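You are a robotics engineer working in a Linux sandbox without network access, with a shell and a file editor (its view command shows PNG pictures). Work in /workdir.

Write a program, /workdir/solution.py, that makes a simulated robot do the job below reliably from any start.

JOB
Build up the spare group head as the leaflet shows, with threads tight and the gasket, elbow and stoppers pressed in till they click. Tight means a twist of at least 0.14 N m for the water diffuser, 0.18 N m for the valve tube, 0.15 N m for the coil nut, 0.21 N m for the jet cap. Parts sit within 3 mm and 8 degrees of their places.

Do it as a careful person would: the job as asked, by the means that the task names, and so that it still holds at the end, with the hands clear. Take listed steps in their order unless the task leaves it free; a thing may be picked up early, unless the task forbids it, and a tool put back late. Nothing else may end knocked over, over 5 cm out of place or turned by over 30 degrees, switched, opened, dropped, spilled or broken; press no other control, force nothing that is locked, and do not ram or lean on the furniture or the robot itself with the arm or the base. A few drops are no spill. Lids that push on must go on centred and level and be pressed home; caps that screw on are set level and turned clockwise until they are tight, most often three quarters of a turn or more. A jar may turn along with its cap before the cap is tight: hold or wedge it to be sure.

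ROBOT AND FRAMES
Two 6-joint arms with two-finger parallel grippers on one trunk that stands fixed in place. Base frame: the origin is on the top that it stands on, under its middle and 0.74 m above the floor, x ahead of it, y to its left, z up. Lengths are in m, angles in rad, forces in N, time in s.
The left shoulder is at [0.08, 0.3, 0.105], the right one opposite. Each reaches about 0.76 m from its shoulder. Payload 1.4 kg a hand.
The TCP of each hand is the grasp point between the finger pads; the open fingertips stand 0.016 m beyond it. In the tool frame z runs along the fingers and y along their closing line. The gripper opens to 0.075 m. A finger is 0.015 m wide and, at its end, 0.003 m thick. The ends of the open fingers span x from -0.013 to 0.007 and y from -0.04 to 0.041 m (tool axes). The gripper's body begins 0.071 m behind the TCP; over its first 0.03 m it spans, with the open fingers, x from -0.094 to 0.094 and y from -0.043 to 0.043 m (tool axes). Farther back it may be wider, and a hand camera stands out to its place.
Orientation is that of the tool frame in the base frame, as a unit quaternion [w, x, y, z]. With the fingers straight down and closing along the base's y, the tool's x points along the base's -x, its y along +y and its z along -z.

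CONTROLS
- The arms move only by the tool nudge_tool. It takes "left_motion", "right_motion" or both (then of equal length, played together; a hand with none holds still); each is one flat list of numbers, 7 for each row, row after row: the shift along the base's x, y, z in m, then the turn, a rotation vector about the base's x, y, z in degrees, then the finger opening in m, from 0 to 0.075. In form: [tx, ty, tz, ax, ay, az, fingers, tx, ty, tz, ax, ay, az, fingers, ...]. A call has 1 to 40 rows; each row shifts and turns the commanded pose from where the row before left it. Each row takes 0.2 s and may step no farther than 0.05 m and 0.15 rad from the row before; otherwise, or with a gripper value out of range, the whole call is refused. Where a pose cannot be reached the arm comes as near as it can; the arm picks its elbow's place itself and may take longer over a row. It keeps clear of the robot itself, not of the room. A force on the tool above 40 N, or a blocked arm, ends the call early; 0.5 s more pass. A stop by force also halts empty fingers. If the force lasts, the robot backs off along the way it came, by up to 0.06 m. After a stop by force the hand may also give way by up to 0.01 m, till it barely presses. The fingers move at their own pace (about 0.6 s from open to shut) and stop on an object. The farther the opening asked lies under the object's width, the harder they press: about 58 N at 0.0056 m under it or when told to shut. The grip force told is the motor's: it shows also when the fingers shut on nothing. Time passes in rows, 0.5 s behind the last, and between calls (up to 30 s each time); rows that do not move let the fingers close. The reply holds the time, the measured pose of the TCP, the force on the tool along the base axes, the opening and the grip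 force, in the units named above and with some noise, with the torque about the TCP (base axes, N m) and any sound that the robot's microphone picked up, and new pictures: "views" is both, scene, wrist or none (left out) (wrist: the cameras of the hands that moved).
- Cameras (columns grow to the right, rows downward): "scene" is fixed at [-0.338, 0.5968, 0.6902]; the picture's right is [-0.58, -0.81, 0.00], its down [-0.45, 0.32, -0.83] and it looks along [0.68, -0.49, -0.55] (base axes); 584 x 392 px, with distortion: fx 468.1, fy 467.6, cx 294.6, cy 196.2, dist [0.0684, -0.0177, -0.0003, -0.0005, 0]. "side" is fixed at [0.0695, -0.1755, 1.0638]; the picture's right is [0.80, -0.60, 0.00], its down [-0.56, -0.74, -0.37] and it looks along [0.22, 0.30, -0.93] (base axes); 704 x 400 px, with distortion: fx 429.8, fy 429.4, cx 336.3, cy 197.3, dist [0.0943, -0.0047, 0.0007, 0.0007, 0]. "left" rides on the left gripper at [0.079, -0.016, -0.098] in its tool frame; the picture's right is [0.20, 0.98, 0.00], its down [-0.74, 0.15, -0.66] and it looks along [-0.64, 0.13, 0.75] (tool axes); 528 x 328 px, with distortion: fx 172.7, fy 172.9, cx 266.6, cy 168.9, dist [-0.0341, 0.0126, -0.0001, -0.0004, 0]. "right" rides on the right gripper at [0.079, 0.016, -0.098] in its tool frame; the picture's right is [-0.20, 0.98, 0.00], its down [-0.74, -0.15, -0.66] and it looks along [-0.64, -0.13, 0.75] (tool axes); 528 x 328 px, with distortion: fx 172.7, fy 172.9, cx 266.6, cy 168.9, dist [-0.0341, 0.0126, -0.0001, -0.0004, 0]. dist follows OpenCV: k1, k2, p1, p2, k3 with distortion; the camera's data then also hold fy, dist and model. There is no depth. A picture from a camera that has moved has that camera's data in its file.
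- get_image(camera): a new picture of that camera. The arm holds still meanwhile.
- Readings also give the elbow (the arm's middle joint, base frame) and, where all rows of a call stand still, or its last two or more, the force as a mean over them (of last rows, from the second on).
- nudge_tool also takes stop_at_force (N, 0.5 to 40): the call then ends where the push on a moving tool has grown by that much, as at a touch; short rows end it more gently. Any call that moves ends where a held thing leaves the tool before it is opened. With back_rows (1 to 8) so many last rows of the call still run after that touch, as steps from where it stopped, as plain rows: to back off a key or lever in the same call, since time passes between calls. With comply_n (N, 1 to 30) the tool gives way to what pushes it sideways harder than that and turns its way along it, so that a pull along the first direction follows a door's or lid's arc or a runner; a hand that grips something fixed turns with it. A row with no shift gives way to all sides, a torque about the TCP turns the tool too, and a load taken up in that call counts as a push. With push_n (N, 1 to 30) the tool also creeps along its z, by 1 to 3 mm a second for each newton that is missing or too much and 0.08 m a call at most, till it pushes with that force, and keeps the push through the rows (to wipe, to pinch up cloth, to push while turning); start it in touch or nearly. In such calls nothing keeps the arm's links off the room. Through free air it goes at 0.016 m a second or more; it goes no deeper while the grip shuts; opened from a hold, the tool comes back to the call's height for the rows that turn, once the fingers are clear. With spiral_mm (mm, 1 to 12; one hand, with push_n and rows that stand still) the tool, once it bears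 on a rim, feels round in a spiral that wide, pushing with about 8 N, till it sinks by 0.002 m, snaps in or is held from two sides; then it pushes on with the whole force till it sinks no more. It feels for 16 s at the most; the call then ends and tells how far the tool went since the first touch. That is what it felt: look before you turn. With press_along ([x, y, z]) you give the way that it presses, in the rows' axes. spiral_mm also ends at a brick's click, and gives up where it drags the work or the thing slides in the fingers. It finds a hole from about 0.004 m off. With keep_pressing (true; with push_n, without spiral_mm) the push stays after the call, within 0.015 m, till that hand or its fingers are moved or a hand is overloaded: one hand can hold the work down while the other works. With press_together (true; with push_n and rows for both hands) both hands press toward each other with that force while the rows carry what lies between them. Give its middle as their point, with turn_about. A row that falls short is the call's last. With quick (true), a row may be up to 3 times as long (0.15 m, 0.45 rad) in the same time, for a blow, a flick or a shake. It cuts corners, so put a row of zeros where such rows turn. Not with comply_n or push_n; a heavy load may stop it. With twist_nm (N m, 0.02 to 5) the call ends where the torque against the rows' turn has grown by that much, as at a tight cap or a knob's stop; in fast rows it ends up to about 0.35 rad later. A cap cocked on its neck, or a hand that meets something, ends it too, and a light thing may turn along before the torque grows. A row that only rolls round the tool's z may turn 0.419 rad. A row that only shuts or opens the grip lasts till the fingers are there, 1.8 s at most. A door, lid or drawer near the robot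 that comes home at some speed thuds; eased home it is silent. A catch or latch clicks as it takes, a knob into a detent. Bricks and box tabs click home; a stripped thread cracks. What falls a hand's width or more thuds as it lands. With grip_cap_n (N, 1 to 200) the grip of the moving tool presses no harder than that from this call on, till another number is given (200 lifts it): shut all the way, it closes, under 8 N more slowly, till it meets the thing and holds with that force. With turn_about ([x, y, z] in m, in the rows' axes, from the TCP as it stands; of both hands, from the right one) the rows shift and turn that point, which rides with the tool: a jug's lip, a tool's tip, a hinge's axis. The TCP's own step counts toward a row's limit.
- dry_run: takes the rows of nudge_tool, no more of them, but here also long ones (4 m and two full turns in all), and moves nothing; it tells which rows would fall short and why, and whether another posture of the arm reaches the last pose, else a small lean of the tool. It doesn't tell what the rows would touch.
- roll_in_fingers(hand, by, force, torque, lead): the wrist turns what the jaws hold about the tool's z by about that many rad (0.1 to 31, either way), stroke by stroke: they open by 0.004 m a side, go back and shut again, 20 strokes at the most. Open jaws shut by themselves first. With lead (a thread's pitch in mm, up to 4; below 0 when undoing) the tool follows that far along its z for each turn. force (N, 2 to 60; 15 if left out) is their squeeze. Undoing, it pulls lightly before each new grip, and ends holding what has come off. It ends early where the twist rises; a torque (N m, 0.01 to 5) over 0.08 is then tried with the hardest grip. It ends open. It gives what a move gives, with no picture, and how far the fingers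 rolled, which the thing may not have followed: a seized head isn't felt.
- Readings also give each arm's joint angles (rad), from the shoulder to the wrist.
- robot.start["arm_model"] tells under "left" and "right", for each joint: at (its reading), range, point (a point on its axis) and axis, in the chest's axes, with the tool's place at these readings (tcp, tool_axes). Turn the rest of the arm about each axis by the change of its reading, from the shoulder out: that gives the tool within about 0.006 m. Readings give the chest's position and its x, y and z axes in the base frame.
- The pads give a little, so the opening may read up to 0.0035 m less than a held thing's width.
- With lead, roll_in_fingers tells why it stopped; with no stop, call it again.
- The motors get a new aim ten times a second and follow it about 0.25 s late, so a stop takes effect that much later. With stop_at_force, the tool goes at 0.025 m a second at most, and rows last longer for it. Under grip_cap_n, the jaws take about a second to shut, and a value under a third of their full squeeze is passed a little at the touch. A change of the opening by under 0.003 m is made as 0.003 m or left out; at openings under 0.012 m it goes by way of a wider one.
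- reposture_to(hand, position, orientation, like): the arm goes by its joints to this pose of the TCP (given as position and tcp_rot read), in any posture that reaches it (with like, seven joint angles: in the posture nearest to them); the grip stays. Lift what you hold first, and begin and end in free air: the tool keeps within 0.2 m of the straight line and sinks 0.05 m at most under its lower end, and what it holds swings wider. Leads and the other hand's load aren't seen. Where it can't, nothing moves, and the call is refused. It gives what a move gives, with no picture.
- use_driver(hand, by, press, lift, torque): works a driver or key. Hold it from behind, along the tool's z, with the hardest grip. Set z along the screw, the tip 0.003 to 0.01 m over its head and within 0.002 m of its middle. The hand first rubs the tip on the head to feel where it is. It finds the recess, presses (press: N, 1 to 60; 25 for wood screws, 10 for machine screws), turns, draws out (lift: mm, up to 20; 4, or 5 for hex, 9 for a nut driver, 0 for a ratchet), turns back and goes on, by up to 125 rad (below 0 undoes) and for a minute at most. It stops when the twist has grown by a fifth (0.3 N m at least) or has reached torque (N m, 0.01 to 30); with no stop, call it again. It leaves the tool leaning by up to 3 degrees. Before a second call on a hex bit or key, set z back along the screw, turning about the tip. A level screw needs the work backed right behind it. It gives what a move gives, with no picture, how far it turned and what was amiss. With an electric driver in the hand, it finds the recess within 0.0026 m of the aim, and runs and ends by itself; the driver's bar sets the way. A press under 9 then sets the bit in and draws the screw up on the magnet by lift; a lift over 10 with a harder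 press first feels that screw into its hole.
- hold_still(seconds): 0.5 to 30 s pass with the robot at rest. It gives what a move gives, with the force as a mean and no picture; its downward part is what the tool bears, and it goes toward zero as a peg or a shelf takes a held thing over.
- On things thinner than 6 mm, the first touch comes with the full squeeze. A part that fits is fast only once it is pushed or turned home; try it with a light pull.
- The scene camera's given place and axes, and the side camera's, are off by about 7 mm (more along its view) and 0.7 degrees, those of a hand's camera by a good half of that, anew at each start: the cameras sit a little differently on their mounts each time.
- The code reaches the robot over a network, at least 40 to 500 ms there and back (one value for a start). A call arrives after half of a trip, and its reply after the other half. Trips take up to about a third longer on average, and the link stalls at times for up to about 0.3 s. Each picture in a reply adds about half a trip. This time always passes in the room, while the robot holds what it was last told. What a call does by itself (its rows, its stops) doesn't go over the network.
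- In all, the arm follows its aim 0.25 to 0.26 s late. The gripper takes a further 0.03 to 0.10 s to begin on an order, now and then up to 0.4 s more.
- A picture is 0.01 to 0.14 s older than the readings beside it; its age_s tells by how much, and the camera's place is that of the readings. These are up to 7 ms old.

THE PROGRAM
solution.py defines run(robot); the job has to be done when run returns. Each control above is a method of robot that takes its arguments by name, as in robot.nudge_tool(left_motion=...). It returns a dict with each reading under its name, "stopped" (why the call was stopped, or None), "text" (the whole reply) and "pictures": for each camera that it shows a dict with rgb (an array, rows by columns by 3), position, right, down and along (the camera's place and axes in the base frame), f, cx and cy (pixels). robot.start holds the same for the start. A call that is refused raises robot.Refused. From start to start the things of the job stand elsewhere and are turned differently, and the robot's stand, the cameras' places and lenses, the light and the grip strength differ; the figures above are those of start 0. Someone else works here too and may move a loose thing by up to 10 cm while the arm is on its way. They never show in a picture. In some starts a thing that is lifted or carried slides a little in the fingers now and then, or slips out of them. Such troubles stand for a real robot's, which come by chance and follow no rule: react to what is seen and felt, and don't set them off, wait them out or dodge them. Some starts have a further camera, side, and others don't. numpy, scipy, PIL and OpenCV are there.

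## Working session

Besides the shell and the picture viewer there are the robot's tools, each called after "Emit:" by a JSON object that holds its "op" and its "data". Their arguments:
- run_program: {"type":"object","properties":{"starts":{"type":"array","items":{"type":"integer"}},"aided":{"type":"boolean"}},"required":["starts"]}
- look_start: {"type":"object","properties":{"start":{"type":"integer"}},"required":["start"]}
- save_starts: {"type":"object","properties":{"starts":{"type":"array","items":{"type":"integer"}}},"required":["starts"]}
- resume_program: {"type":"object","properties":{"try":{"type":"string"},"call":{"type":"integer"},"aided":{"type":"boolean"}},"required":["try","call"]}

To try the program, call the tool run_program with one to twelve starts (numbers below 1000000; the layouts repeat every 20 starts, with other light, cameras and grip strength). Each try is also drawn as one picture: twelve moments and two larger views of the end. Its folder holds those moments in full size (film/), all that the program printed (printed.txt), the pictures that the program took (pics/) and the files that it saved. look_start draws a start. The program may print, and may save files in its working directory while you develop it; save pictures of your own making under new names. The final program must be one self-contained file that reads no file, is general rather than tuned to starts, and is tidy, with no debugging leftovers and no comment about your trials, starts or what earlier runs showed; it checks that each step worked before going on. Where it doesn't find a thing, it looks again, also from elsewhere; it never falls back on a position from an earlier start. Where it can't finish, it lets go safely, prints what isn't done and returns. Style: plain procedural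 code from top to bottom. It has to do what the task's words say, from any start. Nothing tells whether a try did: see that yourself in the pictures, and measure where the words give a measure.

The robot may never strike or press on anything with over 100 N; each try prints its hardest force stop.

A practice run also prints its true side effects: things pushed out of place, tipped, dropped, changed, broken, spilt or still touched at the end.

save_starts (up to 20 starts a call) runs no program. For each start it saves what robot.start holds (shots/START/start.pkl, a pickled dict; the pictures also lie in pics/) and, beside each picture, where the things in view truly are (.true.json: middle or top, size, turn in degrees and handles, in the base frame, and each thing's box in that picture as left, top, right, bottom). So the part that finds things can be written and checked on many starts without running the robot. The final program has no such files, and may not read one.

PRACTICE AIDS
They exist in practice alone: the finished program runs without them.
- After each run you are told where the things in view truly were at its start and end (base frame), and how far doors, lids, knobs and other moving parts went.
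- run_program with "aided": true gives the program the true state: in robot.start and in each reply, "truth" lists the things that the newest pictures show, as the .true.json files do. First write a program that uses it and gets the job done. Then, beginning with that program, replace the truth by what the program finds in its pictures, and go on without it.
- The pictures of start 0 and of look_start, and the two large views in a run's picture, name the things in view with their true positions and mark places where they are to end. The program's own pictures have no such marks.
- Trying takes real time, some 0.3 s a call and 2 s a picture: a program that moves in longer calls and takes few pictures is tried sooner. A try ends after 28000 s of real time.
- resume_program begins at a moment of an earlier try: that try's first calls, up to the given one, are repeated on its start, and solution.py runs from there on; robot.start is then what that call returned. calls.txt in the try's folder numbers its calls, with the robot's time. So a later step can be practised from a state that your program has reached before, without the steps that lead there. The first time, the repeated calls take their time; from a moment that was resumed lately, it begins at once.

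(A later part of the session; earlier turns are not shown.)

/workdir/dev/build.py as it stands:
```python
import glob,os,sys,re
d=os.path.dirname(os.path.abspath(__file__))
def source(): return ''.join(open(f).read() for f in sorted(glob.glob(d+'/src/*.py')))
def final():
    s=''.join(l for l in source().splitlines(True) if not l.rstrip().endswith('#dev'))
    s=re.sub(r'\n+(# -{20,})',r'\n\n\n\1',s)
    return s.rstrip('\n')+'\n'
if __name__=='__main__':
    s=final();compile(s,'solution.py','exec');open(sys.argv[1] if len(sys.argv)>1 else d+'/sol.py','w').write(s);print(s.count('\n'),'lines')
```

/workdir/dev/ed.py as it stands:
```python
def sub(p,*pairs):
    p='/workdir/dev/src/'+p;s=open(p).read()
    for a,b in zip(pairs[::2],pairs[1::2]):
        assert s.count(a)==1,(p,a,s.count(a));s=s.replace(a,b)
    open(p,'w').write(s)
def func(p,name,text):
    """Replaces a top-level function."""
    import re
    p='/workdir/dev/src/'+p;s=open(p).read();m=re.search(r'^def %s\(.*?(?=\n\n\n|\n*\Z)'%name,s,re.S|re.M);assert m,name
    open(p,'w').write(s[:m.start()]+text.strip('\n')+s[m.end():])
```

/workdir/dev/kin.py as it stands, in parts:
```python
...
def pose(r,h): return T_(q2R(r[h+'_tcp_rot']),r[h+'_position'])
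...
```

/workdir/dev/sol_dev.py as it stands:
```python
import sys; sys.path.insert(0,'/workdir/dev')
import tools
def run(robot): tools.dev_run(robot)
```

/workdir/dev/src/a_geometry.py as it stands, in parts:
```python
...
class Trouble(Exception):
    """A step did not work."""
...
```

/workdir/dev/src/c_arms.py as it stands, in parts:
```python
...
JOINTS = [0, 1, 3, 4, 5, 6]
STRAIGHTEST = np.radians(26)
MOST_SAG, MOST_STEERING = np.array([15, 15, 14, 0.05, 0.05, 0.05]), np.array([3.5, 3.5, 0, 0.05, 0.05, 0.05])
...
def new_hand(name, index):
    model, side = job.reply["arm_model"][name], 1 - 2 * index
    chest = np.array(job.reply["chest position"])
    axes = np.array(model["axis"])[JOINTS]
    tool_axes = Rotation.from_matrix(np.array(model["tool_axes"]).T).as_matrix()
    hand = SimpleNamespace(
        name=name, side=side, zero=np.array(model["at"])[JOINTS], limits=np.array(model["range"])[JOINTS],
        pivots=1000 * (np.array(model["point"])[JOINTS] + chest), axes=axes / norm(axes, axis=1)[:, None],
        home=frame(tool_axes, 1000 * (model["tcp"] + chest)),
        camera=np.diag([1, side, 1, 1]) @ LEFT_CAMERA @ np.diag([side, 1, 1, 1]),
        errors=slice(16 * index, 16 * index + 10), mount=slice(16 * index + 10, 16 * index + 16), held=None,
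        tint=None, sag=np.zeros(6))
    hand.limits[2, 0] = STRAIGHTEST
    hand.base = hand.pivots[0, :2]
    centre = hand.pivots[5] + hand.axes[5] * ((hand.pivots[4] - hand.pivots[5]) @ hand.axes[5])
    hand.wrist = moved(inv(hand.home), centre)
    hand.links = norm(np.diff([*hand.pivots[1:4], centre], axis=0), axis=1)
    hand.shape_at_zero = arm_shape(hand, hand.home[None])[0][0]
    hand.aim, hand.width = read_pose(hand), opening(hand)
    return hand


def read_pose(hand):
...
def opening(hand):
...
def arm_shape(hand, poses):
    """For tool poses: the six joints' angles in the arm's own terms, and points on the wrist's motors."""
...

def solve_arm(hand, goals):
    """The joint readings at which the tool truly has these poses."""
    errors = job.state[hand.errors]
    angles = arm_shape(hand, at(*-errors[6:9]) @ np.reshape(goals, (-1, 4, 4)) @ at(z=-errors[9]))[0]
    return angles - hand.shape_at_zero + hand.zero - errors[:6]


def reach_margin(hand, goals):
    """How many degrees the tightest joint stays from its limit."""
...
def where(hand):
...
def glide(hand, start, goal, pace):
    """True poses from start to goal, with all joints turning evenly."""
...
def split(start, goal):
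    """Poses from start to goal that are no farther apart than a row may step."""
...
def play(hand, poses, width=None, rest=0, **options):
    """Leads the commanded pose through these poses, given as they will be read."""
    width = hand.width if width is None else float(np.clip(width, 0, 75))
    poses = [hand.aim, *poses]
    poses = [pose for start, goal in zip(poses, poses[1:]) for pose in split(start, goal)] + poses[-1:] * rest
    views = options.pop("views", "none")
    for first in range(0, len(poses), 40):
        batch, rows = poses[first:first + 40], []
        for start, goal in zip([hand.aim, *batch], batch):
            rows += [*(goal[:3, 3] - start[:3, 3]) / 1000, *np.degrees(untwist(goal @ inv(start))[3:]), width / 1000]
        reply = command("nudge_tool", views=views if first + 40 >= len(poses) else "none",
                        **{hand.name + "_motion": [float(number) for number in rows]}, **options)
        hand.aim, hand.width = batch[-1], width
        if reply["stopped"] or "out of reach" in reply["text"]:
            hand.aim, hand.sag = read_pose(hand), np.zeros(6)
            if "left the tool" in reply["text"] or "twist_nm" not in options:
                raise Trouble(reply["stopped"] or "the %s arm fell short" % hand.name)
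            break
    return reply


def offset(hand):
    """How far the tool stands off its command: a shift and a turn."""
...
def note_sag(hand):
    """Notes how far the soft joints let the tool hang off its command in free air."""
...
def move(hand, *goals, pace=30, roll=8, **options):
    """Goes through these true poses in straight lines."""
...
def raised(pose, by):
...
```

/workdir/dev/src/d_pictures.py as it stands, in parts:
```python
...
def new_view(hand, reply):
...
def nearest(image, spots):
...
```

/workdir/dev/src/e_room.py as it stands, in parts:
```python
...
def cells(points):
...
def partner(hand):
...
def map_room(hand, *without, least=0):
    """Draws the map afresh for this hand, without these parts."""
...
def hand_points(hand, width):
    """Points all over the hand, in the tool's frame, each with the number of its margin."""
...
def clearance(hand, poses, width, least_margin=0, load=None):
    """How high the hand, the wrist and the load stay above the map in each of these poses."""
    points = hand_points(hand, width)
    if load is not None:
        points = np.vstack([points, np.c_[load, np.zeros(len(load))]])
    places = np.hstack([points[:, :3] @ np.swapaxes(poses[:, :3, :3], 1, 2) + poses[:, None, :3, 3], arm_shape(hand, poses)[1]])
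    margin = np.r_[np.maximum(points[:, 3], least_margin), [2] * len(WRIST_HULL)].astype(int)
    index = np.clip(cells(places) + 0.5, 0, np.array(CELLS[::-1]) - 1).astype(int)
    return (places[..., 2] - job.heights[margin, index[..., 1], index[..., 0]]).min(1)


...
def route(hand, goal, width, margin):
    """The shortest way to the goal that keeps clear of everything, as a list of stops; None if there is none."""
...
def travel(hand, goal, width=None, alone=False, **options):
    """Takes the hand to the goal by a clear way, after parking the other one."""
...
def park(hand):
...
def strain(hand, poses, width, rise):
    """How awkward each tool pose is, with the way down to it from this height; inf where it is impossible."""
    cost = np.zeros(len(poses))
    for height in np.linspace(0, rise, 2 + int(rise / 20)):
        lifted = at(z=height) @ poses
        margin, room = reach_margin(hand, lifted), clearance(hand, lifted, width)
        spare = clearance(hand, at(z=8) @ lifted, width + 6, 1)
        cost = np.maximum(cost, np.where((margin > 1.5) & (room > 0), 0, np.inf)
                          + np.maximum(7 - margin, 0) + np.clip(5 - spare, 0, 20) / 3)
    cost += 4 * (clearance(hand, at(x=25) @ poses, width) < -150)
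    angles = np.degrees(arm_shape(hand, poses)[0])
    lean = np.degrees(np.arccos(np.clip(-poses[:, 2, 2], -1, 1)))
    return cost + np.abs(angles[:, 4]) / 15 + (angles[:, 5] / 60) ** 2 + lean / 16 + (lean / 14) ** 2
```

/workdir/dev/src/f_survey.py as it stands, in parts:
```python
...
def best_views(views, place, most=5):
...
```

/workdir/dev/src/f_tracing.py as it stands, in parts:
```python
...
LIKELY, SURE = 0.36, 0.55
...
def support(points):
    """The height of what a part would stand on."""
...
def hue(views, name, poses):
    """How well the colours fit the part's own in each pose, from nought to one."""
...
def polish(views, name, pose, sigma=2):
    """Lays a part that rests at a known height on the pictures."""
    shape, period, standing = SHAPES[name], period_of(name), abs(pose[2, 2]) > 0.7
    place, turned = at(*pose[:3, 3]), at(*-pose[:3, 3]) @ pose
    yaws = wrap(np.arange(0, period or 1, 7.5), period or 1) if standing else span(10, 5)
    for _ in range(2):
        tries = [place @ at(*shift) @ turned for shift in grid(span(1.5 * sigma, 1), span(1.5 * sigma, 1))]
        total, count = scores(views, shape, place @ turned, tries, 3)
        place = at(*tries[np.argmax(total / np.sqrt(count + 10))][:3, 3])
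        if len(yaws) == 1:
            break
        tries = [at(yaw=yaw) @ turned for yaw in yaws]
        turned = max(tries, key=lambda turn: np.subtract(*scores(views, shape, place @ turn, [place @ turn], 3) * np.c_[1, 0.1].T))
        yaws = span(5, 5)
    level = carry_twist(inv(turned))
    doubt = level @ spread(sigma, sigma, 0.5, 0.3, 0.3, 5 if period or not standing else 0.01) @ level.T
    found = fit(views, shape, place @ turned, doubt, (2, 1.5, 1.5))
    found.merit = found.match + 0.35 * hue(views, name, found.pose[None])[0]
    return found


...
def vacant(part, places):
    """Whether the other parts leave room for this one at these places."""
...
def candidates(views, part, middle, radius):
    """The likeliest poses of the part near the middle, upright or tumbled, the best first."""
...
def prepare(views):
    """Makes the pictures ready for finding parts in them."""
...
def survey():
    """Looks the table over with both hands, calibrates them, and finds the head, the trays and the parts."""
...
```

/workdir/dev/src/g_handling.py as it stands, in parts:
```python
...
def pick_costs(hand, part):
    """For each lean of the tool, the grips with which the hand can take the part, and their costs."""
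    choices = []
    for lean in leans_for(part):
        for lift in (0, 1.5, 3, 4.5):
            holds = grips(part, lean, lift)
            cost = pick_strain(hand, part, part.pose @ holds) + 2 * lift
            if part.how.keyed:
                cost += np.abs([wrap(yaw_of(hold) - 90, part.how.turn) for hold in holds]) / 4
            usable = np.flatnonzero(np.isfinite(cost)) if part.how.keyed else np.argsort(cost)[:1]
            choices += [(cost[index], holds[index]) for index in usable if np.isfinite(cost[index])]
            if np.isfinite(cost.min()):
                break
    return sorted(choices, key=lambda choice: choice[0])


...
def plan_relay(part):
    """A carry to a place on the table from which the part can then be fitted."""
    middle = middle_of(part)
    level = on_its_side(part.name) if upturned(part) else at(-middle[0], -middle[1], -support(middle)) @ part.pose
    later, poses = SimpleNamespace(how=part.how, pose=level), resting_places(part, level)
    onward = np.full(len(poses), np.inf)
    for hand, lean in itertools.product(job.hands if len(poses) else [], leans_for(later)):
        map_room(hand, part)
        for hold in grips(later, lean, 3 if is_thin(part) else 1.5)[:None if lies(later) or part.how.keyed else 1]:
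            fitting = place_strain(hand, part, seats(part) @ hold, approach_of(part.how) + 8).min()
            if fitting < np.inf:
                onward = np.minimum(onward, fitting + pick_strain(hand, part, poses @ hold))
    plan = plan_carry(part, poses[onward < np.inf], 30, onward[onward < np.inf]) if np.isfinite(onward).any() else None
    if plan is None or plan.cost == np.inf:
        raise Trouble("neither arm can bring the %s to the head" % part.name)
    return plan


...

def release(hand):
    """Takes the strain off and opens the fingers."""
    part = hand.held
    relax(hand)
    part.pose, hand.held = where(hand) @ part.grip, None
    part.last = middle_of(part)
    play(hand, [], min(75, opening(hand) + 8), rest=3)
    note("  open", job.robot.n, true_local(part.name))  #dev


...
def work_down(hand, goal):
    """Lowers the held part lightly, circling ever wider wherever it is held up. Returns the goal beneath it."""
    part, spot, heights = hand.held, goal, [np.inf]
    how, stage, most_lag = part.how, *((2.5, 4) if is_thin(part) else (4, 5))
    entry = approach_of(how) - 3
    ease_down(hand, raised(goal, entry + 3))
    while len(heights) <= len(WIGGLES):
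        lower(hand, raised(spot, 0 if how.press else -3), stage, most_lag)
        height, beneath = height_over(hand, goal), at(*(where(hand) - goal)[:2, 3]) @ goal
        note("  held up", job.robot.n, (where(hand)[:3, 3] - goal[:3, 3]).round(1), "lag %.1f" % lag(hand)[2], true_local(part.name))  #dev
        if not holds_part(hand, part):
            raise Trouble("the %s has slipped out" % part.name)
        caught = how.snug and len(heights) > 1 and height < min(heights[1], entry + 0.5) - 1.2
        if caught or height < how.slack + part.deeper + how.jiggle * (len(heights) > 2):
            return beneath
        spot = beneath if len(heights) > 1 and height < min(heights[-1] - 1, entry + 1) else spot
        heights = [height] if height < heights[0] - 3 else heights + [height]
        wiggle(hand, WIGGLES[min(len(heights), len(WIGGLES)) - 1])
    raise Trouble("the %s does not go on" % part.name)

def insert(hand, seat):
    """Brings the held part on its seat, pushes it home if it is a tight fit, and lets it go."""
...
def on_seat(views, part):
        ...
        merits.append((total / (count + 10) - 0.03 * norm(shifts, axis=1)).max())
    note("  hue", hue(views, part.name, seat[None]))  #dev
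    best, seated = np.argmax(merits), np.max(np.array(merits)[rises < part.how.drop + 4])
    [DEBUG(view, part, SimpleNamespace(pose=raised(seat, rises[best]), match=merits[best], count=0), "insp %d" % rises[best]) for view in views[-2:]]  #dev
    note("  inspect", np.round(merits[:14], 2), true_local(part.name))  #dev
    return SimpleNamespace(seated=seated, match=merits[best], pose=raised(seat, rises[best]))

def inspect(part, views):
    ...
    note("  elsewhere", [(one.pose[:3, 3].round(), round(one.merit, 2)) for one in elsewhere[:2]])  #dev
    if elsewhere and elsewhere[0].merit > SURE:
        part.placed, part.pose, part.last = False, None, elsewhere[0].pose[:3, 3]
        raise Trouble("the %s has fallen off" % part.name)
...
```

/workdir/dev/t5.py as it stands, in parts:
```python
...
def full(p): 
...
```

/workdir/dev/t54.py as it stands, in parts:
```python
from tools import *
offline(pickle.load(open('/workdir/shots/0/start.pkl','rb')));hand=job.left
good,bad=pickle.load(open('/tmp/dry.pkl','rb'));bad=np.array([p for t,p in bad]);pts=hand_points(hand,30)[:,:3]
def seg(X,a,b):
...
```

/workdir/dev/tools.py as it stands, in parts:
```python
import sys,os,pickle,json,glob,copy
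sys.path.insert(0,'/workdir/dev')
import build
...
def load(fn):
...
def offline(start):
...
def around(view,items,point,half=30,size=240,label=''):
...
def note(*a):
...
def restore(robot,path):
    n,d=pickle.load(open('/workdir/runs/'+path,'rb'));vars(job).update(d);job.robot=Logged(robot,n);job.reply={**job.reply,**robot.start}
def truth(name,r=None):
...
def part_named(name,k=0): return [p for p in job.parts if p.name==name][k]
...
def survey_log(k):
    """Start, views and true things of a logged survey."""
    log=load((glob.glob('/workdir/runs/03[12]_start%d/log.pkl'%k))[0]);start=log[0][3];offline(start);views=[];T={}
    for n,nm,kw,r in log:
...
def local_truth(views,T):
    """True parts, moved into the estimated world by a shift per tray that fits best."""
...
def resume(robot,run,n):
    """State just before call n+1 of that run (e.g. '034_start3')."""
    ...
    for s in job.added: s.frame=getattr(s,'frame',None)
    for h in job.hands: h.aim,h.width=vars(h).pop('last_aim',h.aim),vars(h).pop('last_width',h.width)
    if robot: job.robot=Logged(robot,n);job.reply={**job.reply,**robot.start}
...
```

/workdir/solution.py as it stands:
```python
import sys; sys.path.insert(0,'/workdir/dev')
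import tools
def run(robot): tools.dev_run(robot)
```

```bash
cd /workdir; cat > /tmp/e.py <<'E'
import sys; sys.path.insert(0,'/workdir/dev')
from ed import *
sub('c_arms.py',"STRAIGHTEST = np.radians(26)","ELBOW_RANGE = np.radians([26, 156])","    hand.limits[2, 0] = STRAIGHTEST","    hand.limits[2] = ELBOW_RANGE",
"def solve_arm(hand, goals):",'''def own_room(hand, poses, angles):
    """How far the gripper and its camera stay from the arm's own base and upper arm."""
    swing, lift = angles[:, 0] * hand.axes[0, 2], -angles[:, 1]
    upper = np.c_[np.cos(swing) * np.cos(lift), np.sin(swing) * np.cos(lift), np.sin(lift)]
    shoulder = np.c_[hand.base + 20 * np.c_[np.cos(swing), np.sin(swing)], np.full(len(poses), hand.pivots[1, 2])]
    arm = np.array([shoulder + length * upper for length in range(0, 250, 40)] + [0 * upper + [*hand.base, z] for z in (20, 65)])
    return np.min([norm(arm - (poses @ point)[:, :3], axis=2).min(0) - least
                   for point, least in (([-30, 0, -60, 1], 124), ([90, -16 * hand.side, -120, 1], 60))], axis=0)


def solve_arm(hand, goals):''')
sub('e_room.py',"""poses[:, None, :3, 3], arm_shape(hand, poses)[1]])
""","""poses[:, None, :3, 3], wrist])
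""","""    places = np.hstack([points""","""    angles, wrist = arm_shape(hand, poses)
    places = np.hstack([points""",
"    return (places[..., 2] - job.heights[margin, index[..., 1], index[..., 0]]).min(1)",
"    return np.minimum((places[..., 2] - job.heights[margin, index[..., 1], index[..., 0]]).min(1), own_room(hand, poses, angles))",
"How high the hand, the wrist and the load stay above the map in each of these poses.","How well the hand, the wrist and the load keep clear of the map and of the arm itself in each of these poses.")
E
python /tmp/e.py; cat > /tmp/a.py <<'E'
import sys; sys.path.insert(0,'/workdir/dev')
from tools import *
offline(pickle.load(open('/workdir/shots/0/start.pkl','rb')));hand=job.left
good,bad=pickle.load(open('/tmp/dry.pkl','rb'));bad=np.array([p for t,p in bad]);pts=hand_points(hand,30)[:,:3]
def ok(P):
    A,Wr=arm_shape(hand,P);X=np.hstack([pts@np.swapaxes(P[:,:3,:3],1,2)+P[:,None,:3,3],Wr])
    return own_room(hand,P,A),reach_margin(hand,P),norm(X[...,:2]-[10,0],axis=2).min(1)-66
o,m,t=ok(bad);k=(o>0)&(m>1.5)&(t>0);print(k.sum(),np.c_[o,m,t,np.degrees(solve_arm(hand,bad))][k].round())
o,m,t=ok(good);print(((o<0)|(m<1.5))[t>0].mean())
for run,n in(('046_start43',782),('046_start43',797)):
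    resume(None,run,n);log={e[0]:e[3] for e in load('/workdir/runs/'+run+'/log.pkl')};job.reply={**job.reply,**log[n]};hand=job.left;print(ok(where(hand)[None]))
E
python /tmp/a.py; cat dev/both.sh
```

```text
21 [[  1.  17. 174.  33. -12. 139.  54.  90. -19.]
 [  1.  21.  45.  72. -39. 135.  66.  82. -23.]
 [  7.  15.  59.  57. -42. 141.  57.  72. -34.]
 [  3.  20. 147.  40. -19. 136.  62.  90. -22.]
 [ 22.  19.  89.  42.   6. 137.  63.  75.  28.]
 [  3.   2. 240. -37.  -5. 127.  86.  79.  19.]
 [ 14.  10.  51.  70. -11. 146.  56. 107. -58.]
 [  4.  14. 103.  49. -21. 142.  50.  86. -26.]
 [  4.  14. 195.  21. -26. 142.  55.  85. -30.]
 [  3.  13. 173.  19.  27. 132.  75.  82.   6.]
 [ 29.   4.  30.  75. -28. 152.  28. 101.  19.]
 [  4.  20. 196.  24. -19. 136.  63.  90. -21.]
 [  4.   8.  87.  59.   5. 125.  80.  96. -11.]
 [  1.   3.  96.  57. -16. 128.  85.  99. -27.]
 [ 18.   7.  58.  68. -10. 149.  53. 118. -65.]
 [  1.   8. 289. -46. -35. 148.  41.  73. -32.]
 [  2.  20. 172.  -5. -57. 136.  63.  39. -45.]
 [  3.  18. 246.  -1. -25. 138.  58.  86. -24.]
 [  5.   5. 119. 113. -64. 133.  83. 145.  57.]
 [  5.  10. 267. -46.   3. 129.  78.  87.   5.]
 [  2.  17.  67.  52. -50. 139.  54.  63. -30.]]
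0.07254802831142568
(array([-7.27]), array([17.63]), array([39.96]))
(array([10.66]), array([15.25]), array([46.9]))
#!/bin/bash
export OMP_NUM_THREADS=1; cd /workdir; python dev/$1 0 1 2 3 4 5 6 7 8 9 > /tmp/o1 2>&1 & python dev/$1 10 11 12 13 14 15 16 17 18 19 > /tmp/o2 2>&1; wait; cat /tmp/o1 /tmp/o2
```

```bash
cd /workdir; cat > /tmp/e.py <<'E'
import sys; sys.path.insert(0,'/workdir/dev')
from ed import *
sub('c_arms.py',"1], 124)","1], 129)","tint=None, sag=np.zeros(6))","tint=None, sag=np.zeros(6), balked=[])",
"""            hand.aim, hand.sag = read_pose(hand), np.zeros(6)
            if "left""","""            hand.aim, hand.sag = read_pose(hand), np.zeros(6)
            hand.balked += [where(hand)] * ("robot's body" in reply["text"])
            if "left""")
sub('e_room.py',"""    angles = np.degrees(arm_shape(hand, poses)[0])
""","""    for pose in hand.balked:
        cost += 20 * (norm((poses - pose)[:, :3] * [100, 100, 100, 1], axis=(1, 2)) < 70)
    angles = np.degrees(arm_shape(hand, poses)[0])
""")
sub('g_handling.py',"def release(hand):","def release(hand, by=8):","min(75, opening(hand) + 8), rest=3)\n    note(\"  open\"","min(75, opening(hand) + by), rest=3)\n    note(\"  open\"",
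"    release(hand)\n    part.pose = at(","    release(hand, 20)\n    part.pose = at(")
E
python /tmp/e.py; sed -i 's/^    for h in job.hands: h.aim,h.width=vars/    for h in job.hands: h.balked=getattr(h,"balked",[]);h.limits[2]=ELBOW_RANGE\n&/' dev/tools.py
cat >> dev/tools.py <<'E'
def run_survey(run):
    """The survey's prepared views of that run, with the job's state just after the survey."""
    log=load('/workdir/runs/'+run+'/log.pkl');n=int([l for l in open('/workdir/runs/'+run+'/notes.txt') if l.startswith('STEP')][0].split()[3])
    resume(None,run,n);views=[];T={}
    for k,nm,kw,r in log[:n+1]:
        job.reply={**job.reply,**r};views+=[new_view(getattr(job,h),r) for h in('left','right') if h in r['pictures']]
        t=r.get('truth') or [];t=t.get('things',t) if isinstance(t,dict) else t
        for x in t: T[x['name'],tuple(np.round(x['centre'],2))]=x
    return prepare(views),list(T.values())
E
cat > /tmp/a.py <<'E'
import sys; sys.path.insert(0,'/workdir/dev')
from tools import *
views,T=run_survey('046_start39');tp=[p for p in local_truth(views,T) if p.name=='jet cap'][0];part=part_named('jet cap');part.pose=None
print(tp.pose[:3,3],nearest(job.bare,cells(tp.pose[:3,3])),vacant(part,tp.pose[None,:3,3]),support(tp.pose[:3,3]))
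V=best_views(views,tp.pose[:3,3]);f=polish(V,'jet cap',tp.pose);print(f.match,f.merit,f.pose[:3,3])
print([(c.pose[:3,3].round(),round(c.merit,2)) for c in candidates(views,part,MIDDLE,700)])
cv2.imwrite('/tmp/z.png',np.hstack([around(v,[(SHAPES['jet cap'],f.pose)],f.pose[:3,3],40) for v in V]))
E
python /tmp/a.py
```

```text
[ 263.86 -348.79    0.  ] True [ True] 0.0
0.2527746578667783 0.48447097128649197 [ 266.62 -349.52   -0.15]
[(array([ 414., -600.,   15.]), np.float64(0.52)), (array([ 430., -578.,   15.]), np.float64(0.51)), (array([ 266., -349.,   -0.]), np.float64(0.48)), (array([ 410., -595.,   15.]), np.float64(0.48)), (array([ 416., -600.,   15.]), np.float64(0.48)), (array([ 428., -595.,    0.]), np.float64(0.37)), (array([ 369., -546.,   15.]), np.float64(0.36)), (array([ 368., -562.,    0.]), np.float64(0.33)), (array([ 369., -564.,   -0.]), np.float64(0.31)), (array([ 374., -561.,    0.]), np.float64(0.28))]Traceback (most recent call last):
  File "/tmp/a.py", line 7, in <module>
    cv2.imwrite('/tmp/z.png',np.hstack([around(v,[(SHAPES['jet cap'],f.pose)],f.pose[:3,3],40) for v in V]))
                             ~~~~~~~~~^^^^^^^^^^^^^^^^^^^^^^^^^^^^^^^^^^^^^^^^^^^^^^^^^^^^^^^^^^^^^^^^^^^^^
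    return _nx.concatenate(arrs, 1, dtype=dtype, casting=casting)
           ~~~~~~~~~~~~~~~^^^^^^^^^^^^^^^^^^^^^^^^^^^^^^^^^^^^^^^
ValueError: all the input array dimensions except for the concatenation axis must match exactly, but along dimension 0, the array at index 0 has size 240 and the array at index 2 has size 237
```

```bash
cd /workdir; cat >> dev/tools.py <<'E'
def strip(rows,fn='/tmp/z.png',size=240): cv2.imwrite(fn,np.vstack([np.hstack([cv2.resize(i,(size,size)) for i in r]+[np.zeros((size,size,3),'u1')]*(max(map(len,rows))-len(r))) for r in rows]))
E
sed -i '$d' /tmp/a.py; cat >> /tmp/a.py <<'E'
c=candidates(views,part,MIDDLE,700)[0];V2=best_views(views,c.pose[:3,3]);print(c.match,c.count,f.count)
strip([[around(v,[(SHAPES['jet cap'],f.pose)],f.pose[:3,3],40) for v in V],[around(v,[(SHAPES['jet cap'],c.pose)],c.pose[:3,3],60) for v in V2]])
E
python /tmp/a.py | tail -1
```

```text
0.251512585280122 82.0 356.0
```

View /tmp/z.png

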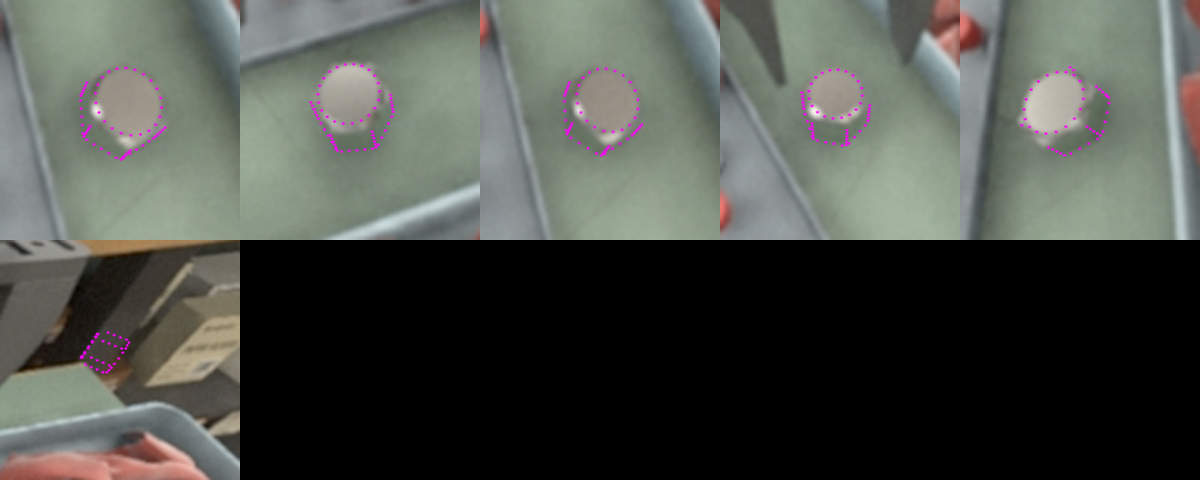

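```bash
cd /workdir; cat > /tmp/e.py <<'E'
import sys; sys.path.insert(0,'/workdir/dev')
from ed import *
sub('f_tracing.py',"    found.merit = found.match + 0.35 * hue(views, name, found.pose[None])[0]\n","    found.merit = found.match + 0.35 * hue(views, name, found.pose[None])[0] - 0.15 / max(1, len(views)) ** 2\n",
"""        if np.isfinite(cost.min()):
            views.append(new_view(hand, travel(hand, poses[cost.argmin()], 75, rest=2, views="wrist")))
""","""        if np.isfinite(cost.min()):
            views.append(new_view(hand, travel(hand, poses[cost.argmin()], 75, rest=2, views="wrist")))
""")
sub('g_handling.py',"""    if plan is None or plan.cost == np.inf:
""","""    if plan is None or plan.cost == np.inf:
        part.pose = None
""",
"""        caught = how.snug""","""        jiggled = len(heights) > 2 and norm((beneath - goal)[:2, 3]) < 5.5
        caught = how.snug""","how.jiggle * (len(heights) > 2):","how.jiggle * jiggled:",
"""    note("  hue", hue(views, part.name, seat[None]))  #dev
""","""    note("  hue", hue(views, part.name, seat[None]))  #dev
""","return SimpleNamespace(seated=seated, match=merits[best], pose=raised(seat, rises[best]))",
"return SimpleNamespace(seated=seated, match=merits[best], pose=raised(seat, rises[best]),\n                           colour=hue(views, part.name, seat[None])[0])",
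"""    if elsewhere and elsewhere[0].merit > SURE:
""","""    if elsewhere and elsewhere[0].merit > (SURE if found.colour > 0.35 else LIKELY):
""")
E
python /tmp/e.py; dev/both.sh t29.py
```

```text
Still running in the background as job /tmp/bash_jobs.1000/e77274767edb (pid 12439).
```

```bash
cd /workdir; grep -H -E "left the tool|slipped" runs/03[3-9]_*/notes.txt runs/04*/notes.txt | grep TROUBLE | cut -c1-260; for r in runs/04[56]_*; do echo -n "$r: "; grep -c TROUBLE $r/notes.txt; done | tr '\n' ' '
```

```text
runs/034_start2/notes.txt:TROUBLE 30 stopped in row 5 (left hand): the held thing left the tool; the commanded pose is now the measured one <177.8 101.5 z6-18 y-159 t0>
runs/038_start8/notes.txt:TROUBLE 414 stopped in row 6 (left hand): the held thing left the tool; the commanded pose is now the measured one <-191.4 50.8 z6-76 y-24 t1>
runs/038_start9/notes.txt:TROUBLE 527 stopped in row 3 (left hand): the held thing left the tool; the commanded pose is now the measured one <17.3 102.8 z0-2 y-65 t0>
runs/045_start11/notes.txt:TROUBLE 97 stopped in row 6 (left hand): the held thing left the tool; the commanded pose is now the measured one <3.0 296.9 z6-26 y-83 t0>
runs/046_start35/notes.txt:TROUBLE 32 stopped in row 5 (left hand): the held thing left the tool; the commanded pose is now the measured one <156.7 131.1 z6-18 y-133 t0>
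runs/046_start36/notes.txt:TROUBLE 94 stopped in row 6 (left hand): the held thing left the tool; the commanded pose is now the measured one <222.2 -280.7 z6-26 y156 t0>
runs/045_start10: 0 runs/045_start11: 1 runs/045_start12: 3 runs/045_start13: 0 runs/045_start14: 0 runs/045_start6: 5 runs/046_start35: 2 runs/046_start36: 3 runs/046_start37: 8 runs/046_start38: 1 runs/046_start39: 8 runs/046_start43: 9 
```

```bash
cat /tmp/o1 /tmp/o2; ps aux | grep t29 | head -3
```

```text
0 t120 ['jet cap m0.47 d1 y1 t0']
   t8 diff:l1/0(200) cup:l1/0 gask:l3/0 jet:r0/0 stra:r1/0 ring:r2/0 cap:r8/0(230) seal:l0/0 plun:l0/0 tube:l1/0(230) coil:l9/15 wash:l2/5 nut:l2/10(230) elbo:l12/20 stop:r0/0 stop:r0/0
1 t82 []
   t9 diff:l0/0(230) cup:l0/0 gask:l1/0 jet:r3/0 stra:r0/0 ring:r6/0 cap:r1/0(230) seal:l0/0 plun:l1/0 tube:l1/0(230) coil:l15/20 wash:r1/5 nut:r1/5(230) elbo:r9/15 stop:r6/10 stop:r1/0
2 t152 []
   t19 diff:l0/0(230) cup:l1/0 gask:l1/0 jet:r4/15 stra:r4/15 ring:r8/15 cap:r7/15(230) seal:l0/0 plun:l3/0 tube:l0/0(230) coil:l14/15 wash:l4/15 nut:r4/15(230) elbo:RELAYr[150.  25.] stop:r7/20 stop:r10/25
3 t147 ['jet cap m0.50 d2 y1 t0']
   t13 diff:l0/0(230) cup:l0/0 gask:l2/0 jet:r2/0 stra:r1/0 ring:r3/0 cap:r0/0(100) seal:l0/0 plun:l0/0 tube:l0/0(230) coil:l11/25 wash:r1/5 nut:r2/10(230) elbo:l22/30 stop:r0/0 stop:RELAYr[ 159. -178.]
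4 t120 []
   t9 diff:l0/0(230) cup:l0/0 gask:l0/0 jet:r5/15 stra:r5/15 ring:r7/20 cap:r10/15(150) seal:l0/0 plun:l0/0 tube:l1/0(230) coil:l16/10 wash:l2/5 nut:l2/10(230) elbo:r10/20 stop:l13/30 stop:r17/30
5 t76 []
   t10 diff:l0/0(70) cup:l0/0 gask:l1/0 jet:r2/0 stra:r0/0 ring:r6/0 cap:r0/0(130) seal:l0/0 plun:l0/0 tube:l0/0(230) coil:l22/20 wash:r1/5 nut:r1/5(230) elbo:r10/15 stop:r11/0 stop:r5/0
6 t144 ['flow jet m0.49 d2 y2 t0']
   t10 diff:l0/0(85) cup:l0/0 gask:l1/0 jet:r1/0 stra:r1/5 ring:r7/0 cap:r2/5(110) seal:l1/0 plun:l1/0 tube:l0/0(230) coil:l14/10 wash:r3/10 nut:r2/10(230) elbo:r10/15 stop:r16/25 stop:r31/40
10 t149 ['jet cap m0.48 d1 y0 t0']
   t9 diff:l0/0(235) cup:l0/0 gask:l1/0 jet:r2/10 stra:r2/10 ring:r6/0 cap:r3/0(230) seal:l0/0 plun:l0/0 tube:l0/0(230) coil:l14/5 wash:r2/10 nut:r2/10(230) elbo:r12/20 stop:r5/15 stop:r6/10
11 t126 ['jet strainer m0.83 d6 y0 t0', 'jet cap m0.51 d6 y1 t0']
   t9 diff:l0/0(245) cup:l0/0 gask:l0/0 jet:r7/20 stra:r7/20 ring:r10/25 cap:r9/20(235) seal:l0/0 plun:l5/10 tube:l1/0(235) coil:l10/10 wash:l2/5 nut:l2/10(235) elbo:r10/20 stop:r10/25 stop:r4/15
12 t144 ['drain elbow m0.62 d1 y21 t0']
   t8 diff:l0/0(240) cup:l0/0 gask:l0/0 jet:r2/10 stra:r2/10 ring:r6/0 cap:r11/20(220) seal:l0/0 plun:l0/0 tube:l1/5(230) coil:l10/0 wash:l0/0 nut:l0/0(230) elbo:l9/0 stop:r14/25 stop:r1/5
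13 t155 ['jet cap m0.48 d1 y2 t0']
   t9 diff:l0/0(230) cup:l0/0 gask:l1/0 jet:r0/0 stra:r6/0 ring:r4/0 cap:r6/0(100) seal:l0/0 plun:l0/0 tube:l0/0(230) coil:l9/15 wash:r2/10 nut:r2/10(230) elbo:l21/30 stop:r0/0 stop:r0/0
14 t154 ['jet cap m0.47 d1 y2 t0']
   t9 diff:l0/0(230) cup:l0/0 gask:l1/0 jet:r1/0 stra:r4/0 ring:r3/0 cap:r2/0(230) seal:l0/0 plun:l0/0 tube:l1/0(230) coil:l9/15 wash:r4/10 nut:r4/15(230) elbo:l21/30 stop:r0/0 stop:r6/0
15 t85 []
   t10 diff:l0/0(230) cup:l0/0 gask:l1/0 jet:r2/10 stra:r2/10 ring:r8/10 cap:r8/10(230) seal:l0/0 plun:l0/0 tube:l1/0(230) coil:l17/10 wash:r2/10 nut:r2/10(230) elbo:r14/20 stop:r7/20 stop:r7/20
agent    12443  0.0  0.1   5260  4172 ?        S    19:47   0:00 /bin/bash dev/both.sh t29.py
```

```bash
cd /workdir; cat > /tmp/e.py <<'E'
import sys; sys.path.insert(0,'/workdir/dev')
from ed import *
func('e_room.py','travel','''
def way_to(hand, goal, width):
    """The stops of a clear way to the goal, high above everything if that can be; None if there is no way."""
    for least, margin in ((32, 2), (0, 1)):
        map_room(hand, hand.held, least=least)
        stops = route(hand, goal, width, margin)
        if stops:
            return stops
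    return None


def travel(hand, goal, width=None, alone=False, **options):
    """Takes the hand to the goal by a clear way, after parking the other one."""
    if not alone:
        park(partner(hand))
    poses, stops = [where(hand)], way_to(hand, goal, max(width or 0, opening(hand)))
    if stops is None:
        raise Trouble("there is no clear way for the %s arm" % hand.name)
    for stop in stops:
        poses += glide(hand, poses[-1], stop, 28) + [stop]
    note_sag(hand)
    reply = move(hand, *poses[1:-1], pace=48, roll=20, width=width, **options)
    if (np.abs(offset(hand)) > MOST_SAG).any():
        hand.aim, hand.sag = read_pose(hand), np.zeros(6)
    return reply
''')
sub('f_tracing.py',"        if np.isfinite(cost.min()):\n            views","        if np.isfinite(cost.min()) and way_to(hand, poses[cost.argmin()], 75):\n            views")
E
python /tmp/e.py; sleep 420; tail -n 6 /tmp/o1; tail -n 8 /tmp/o2
```

```text
7 t121 ['valve tube m0.48 d1 y1 t0']
   t9 diff:l0/0(230) cup:l0/0 gask:l1/0 jet:r0/0 stra:r1/0 ring:r3/0 cap:r4/0(230) seal:l0/0 plun:l2/0 tube:l0/0(230) coil:l11/25 wash:r2/10 nut:r2/10(230) elbo:r13/20 stop:r0/0 stop:r0/0
8 t85 []
   t8 diff:l0/0(235) cup:l0/0 gask:l0/0 jet:l7/20 stra:r7/20 ring:l7/20 cap:r10/25(135) seal:l1/0 plun:l1/0 tube:l1/0(120) coil:l10/15 wash:l1/5 nut:l1/5(90) elbo:l9/10 stop:r29/30 stop:r7/20
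9 t154 []
   t11 diff:l0/0(235) cup:l0/0 gask:l0/0 jet:l7/20 stra:l7/20 ring:l7/20 cap:l5/15(125) seal:l0/0 plun:l0/0 tube:l0/0(235) coil:RELAYl[175. 200.] wash:l1/5 nut:l1/5(235) elbo:r17/25 stop:l12/25 stop:r14/25
15 t85 []
   t10 diff:l0/0(230) cup:l0/0 gask:l1/0 jet:r2/10 stra:r2/10 ring:r8/10 cap:r8/10(230) seal:l0/0 plun:l0/0 tube:l1/0(230) coil:l17/10 wash:r2/10 nut:r2/10(230) elbo:r14/20 stop:r7/20 stop:r7/20
16 t162 ['flow jet m0.53 d1 y21 t90']
   t16 diff:l0/0(230) cup:l0/0 gask:l2/0 jet:RELAYr[ 151. -136.] stra:r1/5 ring:r4/0 cap:r2/5(235) seal:l0/0 plun:l0/0 tube:l1/0(230) coil:l10/10 wash:r2/10 nut:r2/10(230) elbo:l18/20 stop:r0/0 stop:r2/10
17 t89 []
   t9 diff:l0/0(80) cup:l0/0 gask:l1/0 jet:r2/0 stra:r0/0 ring:r5/0 cap:r1/0(230) seal:l0/0 plun:l3/0 tube:l1/5(230) coil:l20/20 wash:r1/5 nut:r1/5(225) elbo:r8/20 stop:r1/0 stop:r0/0
18 t151 ['jet cap m0.50 d1 y4 t0']
   t8 diff:l0/0(225) cup:l0/0 gask:l2/0 jet:r0/0 stra:r5/0 ring:r3/0 cap:r0/0(235) seal:l0/0 plun:l1/0 tube:l0/0(230) coil:l10/25 wash:r1/5 nut:r2/5(230) elbo:l20/30 stop:r0/0 stop:r0/0
```

```bash
cd /workdir; python dev/build.py solution.py; python -m pyflakes solution.py 2>&1 | head; grep -n "note(\|DEBUG\|true_local" solution.py | head; tail -n 2 /tmp/o2
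```

```text
2122 lines
python3.13: No module named pyflakes
18 t151 ['jet cap m0.50 d1 y4 t0']
   t8 diff:l0/0(225) cup:l0/0 gask:l2/0 jet:r0/0 stra:r5/0 ring:r3/0 cap:r0/0(235) seal:l0/0 plun:l1/0 tube:l0/0(230) coil:l10/25 wash:r1/5 nut:r2/5(230) elbo:l20/30 stop:r0/0 stop:r0/0
```

Emit:
{"op": "run_program", "data": {"starts": [41]}}

```text
start 41: the program ran to its end; ended at 1289 s after 727 calls; force stops 0; side effects: none; picture: runs/048_start41/film.png
truly, at the start (base frame, m): spare group head middle [0.255, -0.044, 0.028], turned -27.0 degrees; shower cup middle [0.253, 0.337, 0.016], turned -90.0 degrees; valve seal middle [0.243, 0.26, 0.02], turned -90.0 degrees; valve plunger middle [0.314, 0.407, 0.014], turned 174.0 degrees; solenoid coil middle [0.354, 0.225, 0.024], turned -90.0 degrees; coil washer middle [0.246, -0.217, 0.019], turned -90.0 degrees; flow jet middle [0.336, -0.378, 0.017], turned 26.0 degrees; jet strainer middle [0.262, -0.445, 0.011], turned -147.0 degrees; copper ring middle [0.356, -0.28, 0.019], turned -90.0 degrees; water diffuser middle [0.246, 0.203, 0.012], turned -90.0 degrees; blue gasket middle [0.343, 0.333, 0.01], turned -90.0 degrees; valve tube middle [0.301, 0.2, 0.041], turned -90.0 degrees; coil nut middle [0.301, -0.217, 0.011], turned -90.0 degrees; drain elbow middle [0.358, -0.217, 0.017], turned -90.0 degrees; jet cap middle [0.307, -0.32, 0.019], turned -103.0 degrees; red stopper middle [0.233, -0.315, 0.016], turned 109.0 degrees
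truly, at the end (base frame, m): spare group head middle [0.255, -0.044, 0.028], turned -27.0 degrees; shower cup middle [0.191, -0.011, 0.05], turned -167.0 degrees; valve seal middle [0.262, -0.047, 0.049], turned -137.0 degrees; solenoid coil middle [0.26, -0.052, 0.079], turned -31.0 degrees; coil washer middle [0.262, -0.047, 0.098], turned -67.0 degrees; jet strainer middle [0.312, -0.072, 0.059], turned -66.0 degrees; copper ring middle [0.312, -0.073, 0.049], turned 76.0 degrees; water diffuser middle [0.191, -0.011, 0.05], turned -145.0 degrees; blue gasket middle [0.191, -0.011, 0.046], turned 138.0 degrees; valve tube middle [0.262, -0.047, 0.085], turned -146.0 degrees; coil nut middle [0.262, -0.047, 0.103], turned -73.0 degrees; drain elbow middle [0.265, -0.041, 0.121], turned -27.0 degrees; jet cap middle [0.312, -0.073, 0.063], turned 28.0 degrees; red stopper middle [0.367, -0.065, 0.047], turned -126.0 degrees; red stopper middle [0.338, -0.122, 0.047], turned -15.0 degrees; orange t-shirt middle [0.313, 0.554, 0.036], its own corners (two of the hem, then the upper outer ends) [[0.258, 0.472, 0.006], [0.25, 0.638, 0.013], [0.287, 0.605, 0.015], [0.309, 0.523, 0.005]], the middle of its top edge [0.322, 0.614, 0.009], 19% lying open
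The group head is built up.
```

View /workdir/runs/048_start41/film.png

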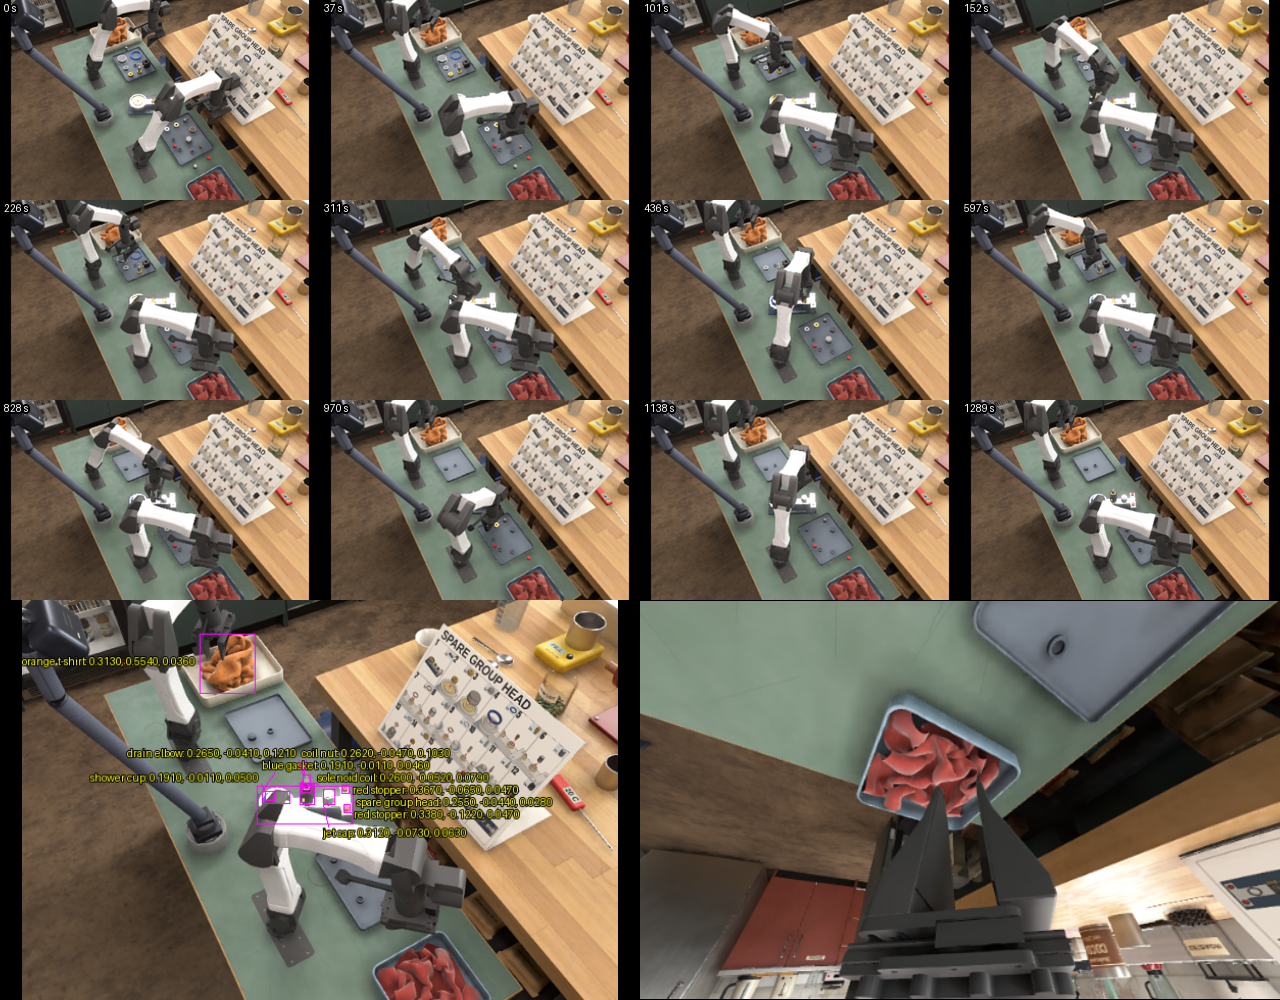

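```bash
cd /workdir; tail -n 2 /tmp/o2; cp solution.py dev/sol_048.py; cp dev/sol_dev.py solution.py; cat dev/s.sh
```

```text
19 t145 ['flow jet m0.54 d3 y27 t90']
   t8 diff:l0/0(230) cup:l0/0 gask:l0/0 jet:r32/60 stra:r2/10 ring:r5/0 cap:r2/10(240) seal:l0/0 plun:l0/0 tube:l1/0(235) coil:l12/25 wash:l1/5 nut:l2/10(235) elbo:l11/20 stop:r1/0 stop:r4/15
#!/bin/bash
# short notes of runs: dev/s.sh 033 [starts]
r=$1; shift; cd /workdir/runs
for d in $(if [ $# = 0 ]; then ls -d ${r}_*; else for k in "$@"; do echo ${r}_start$k; done; fi); do echo "== $d"; grep -E "^(STEP|TROUBLE|FAILED|DONE|  tight after| plan|[A-Za-z.]*(Error|Trouble|Refused))|heard|left the tool" $d/notes.txt | cut -c1-${W:-150}; done
```

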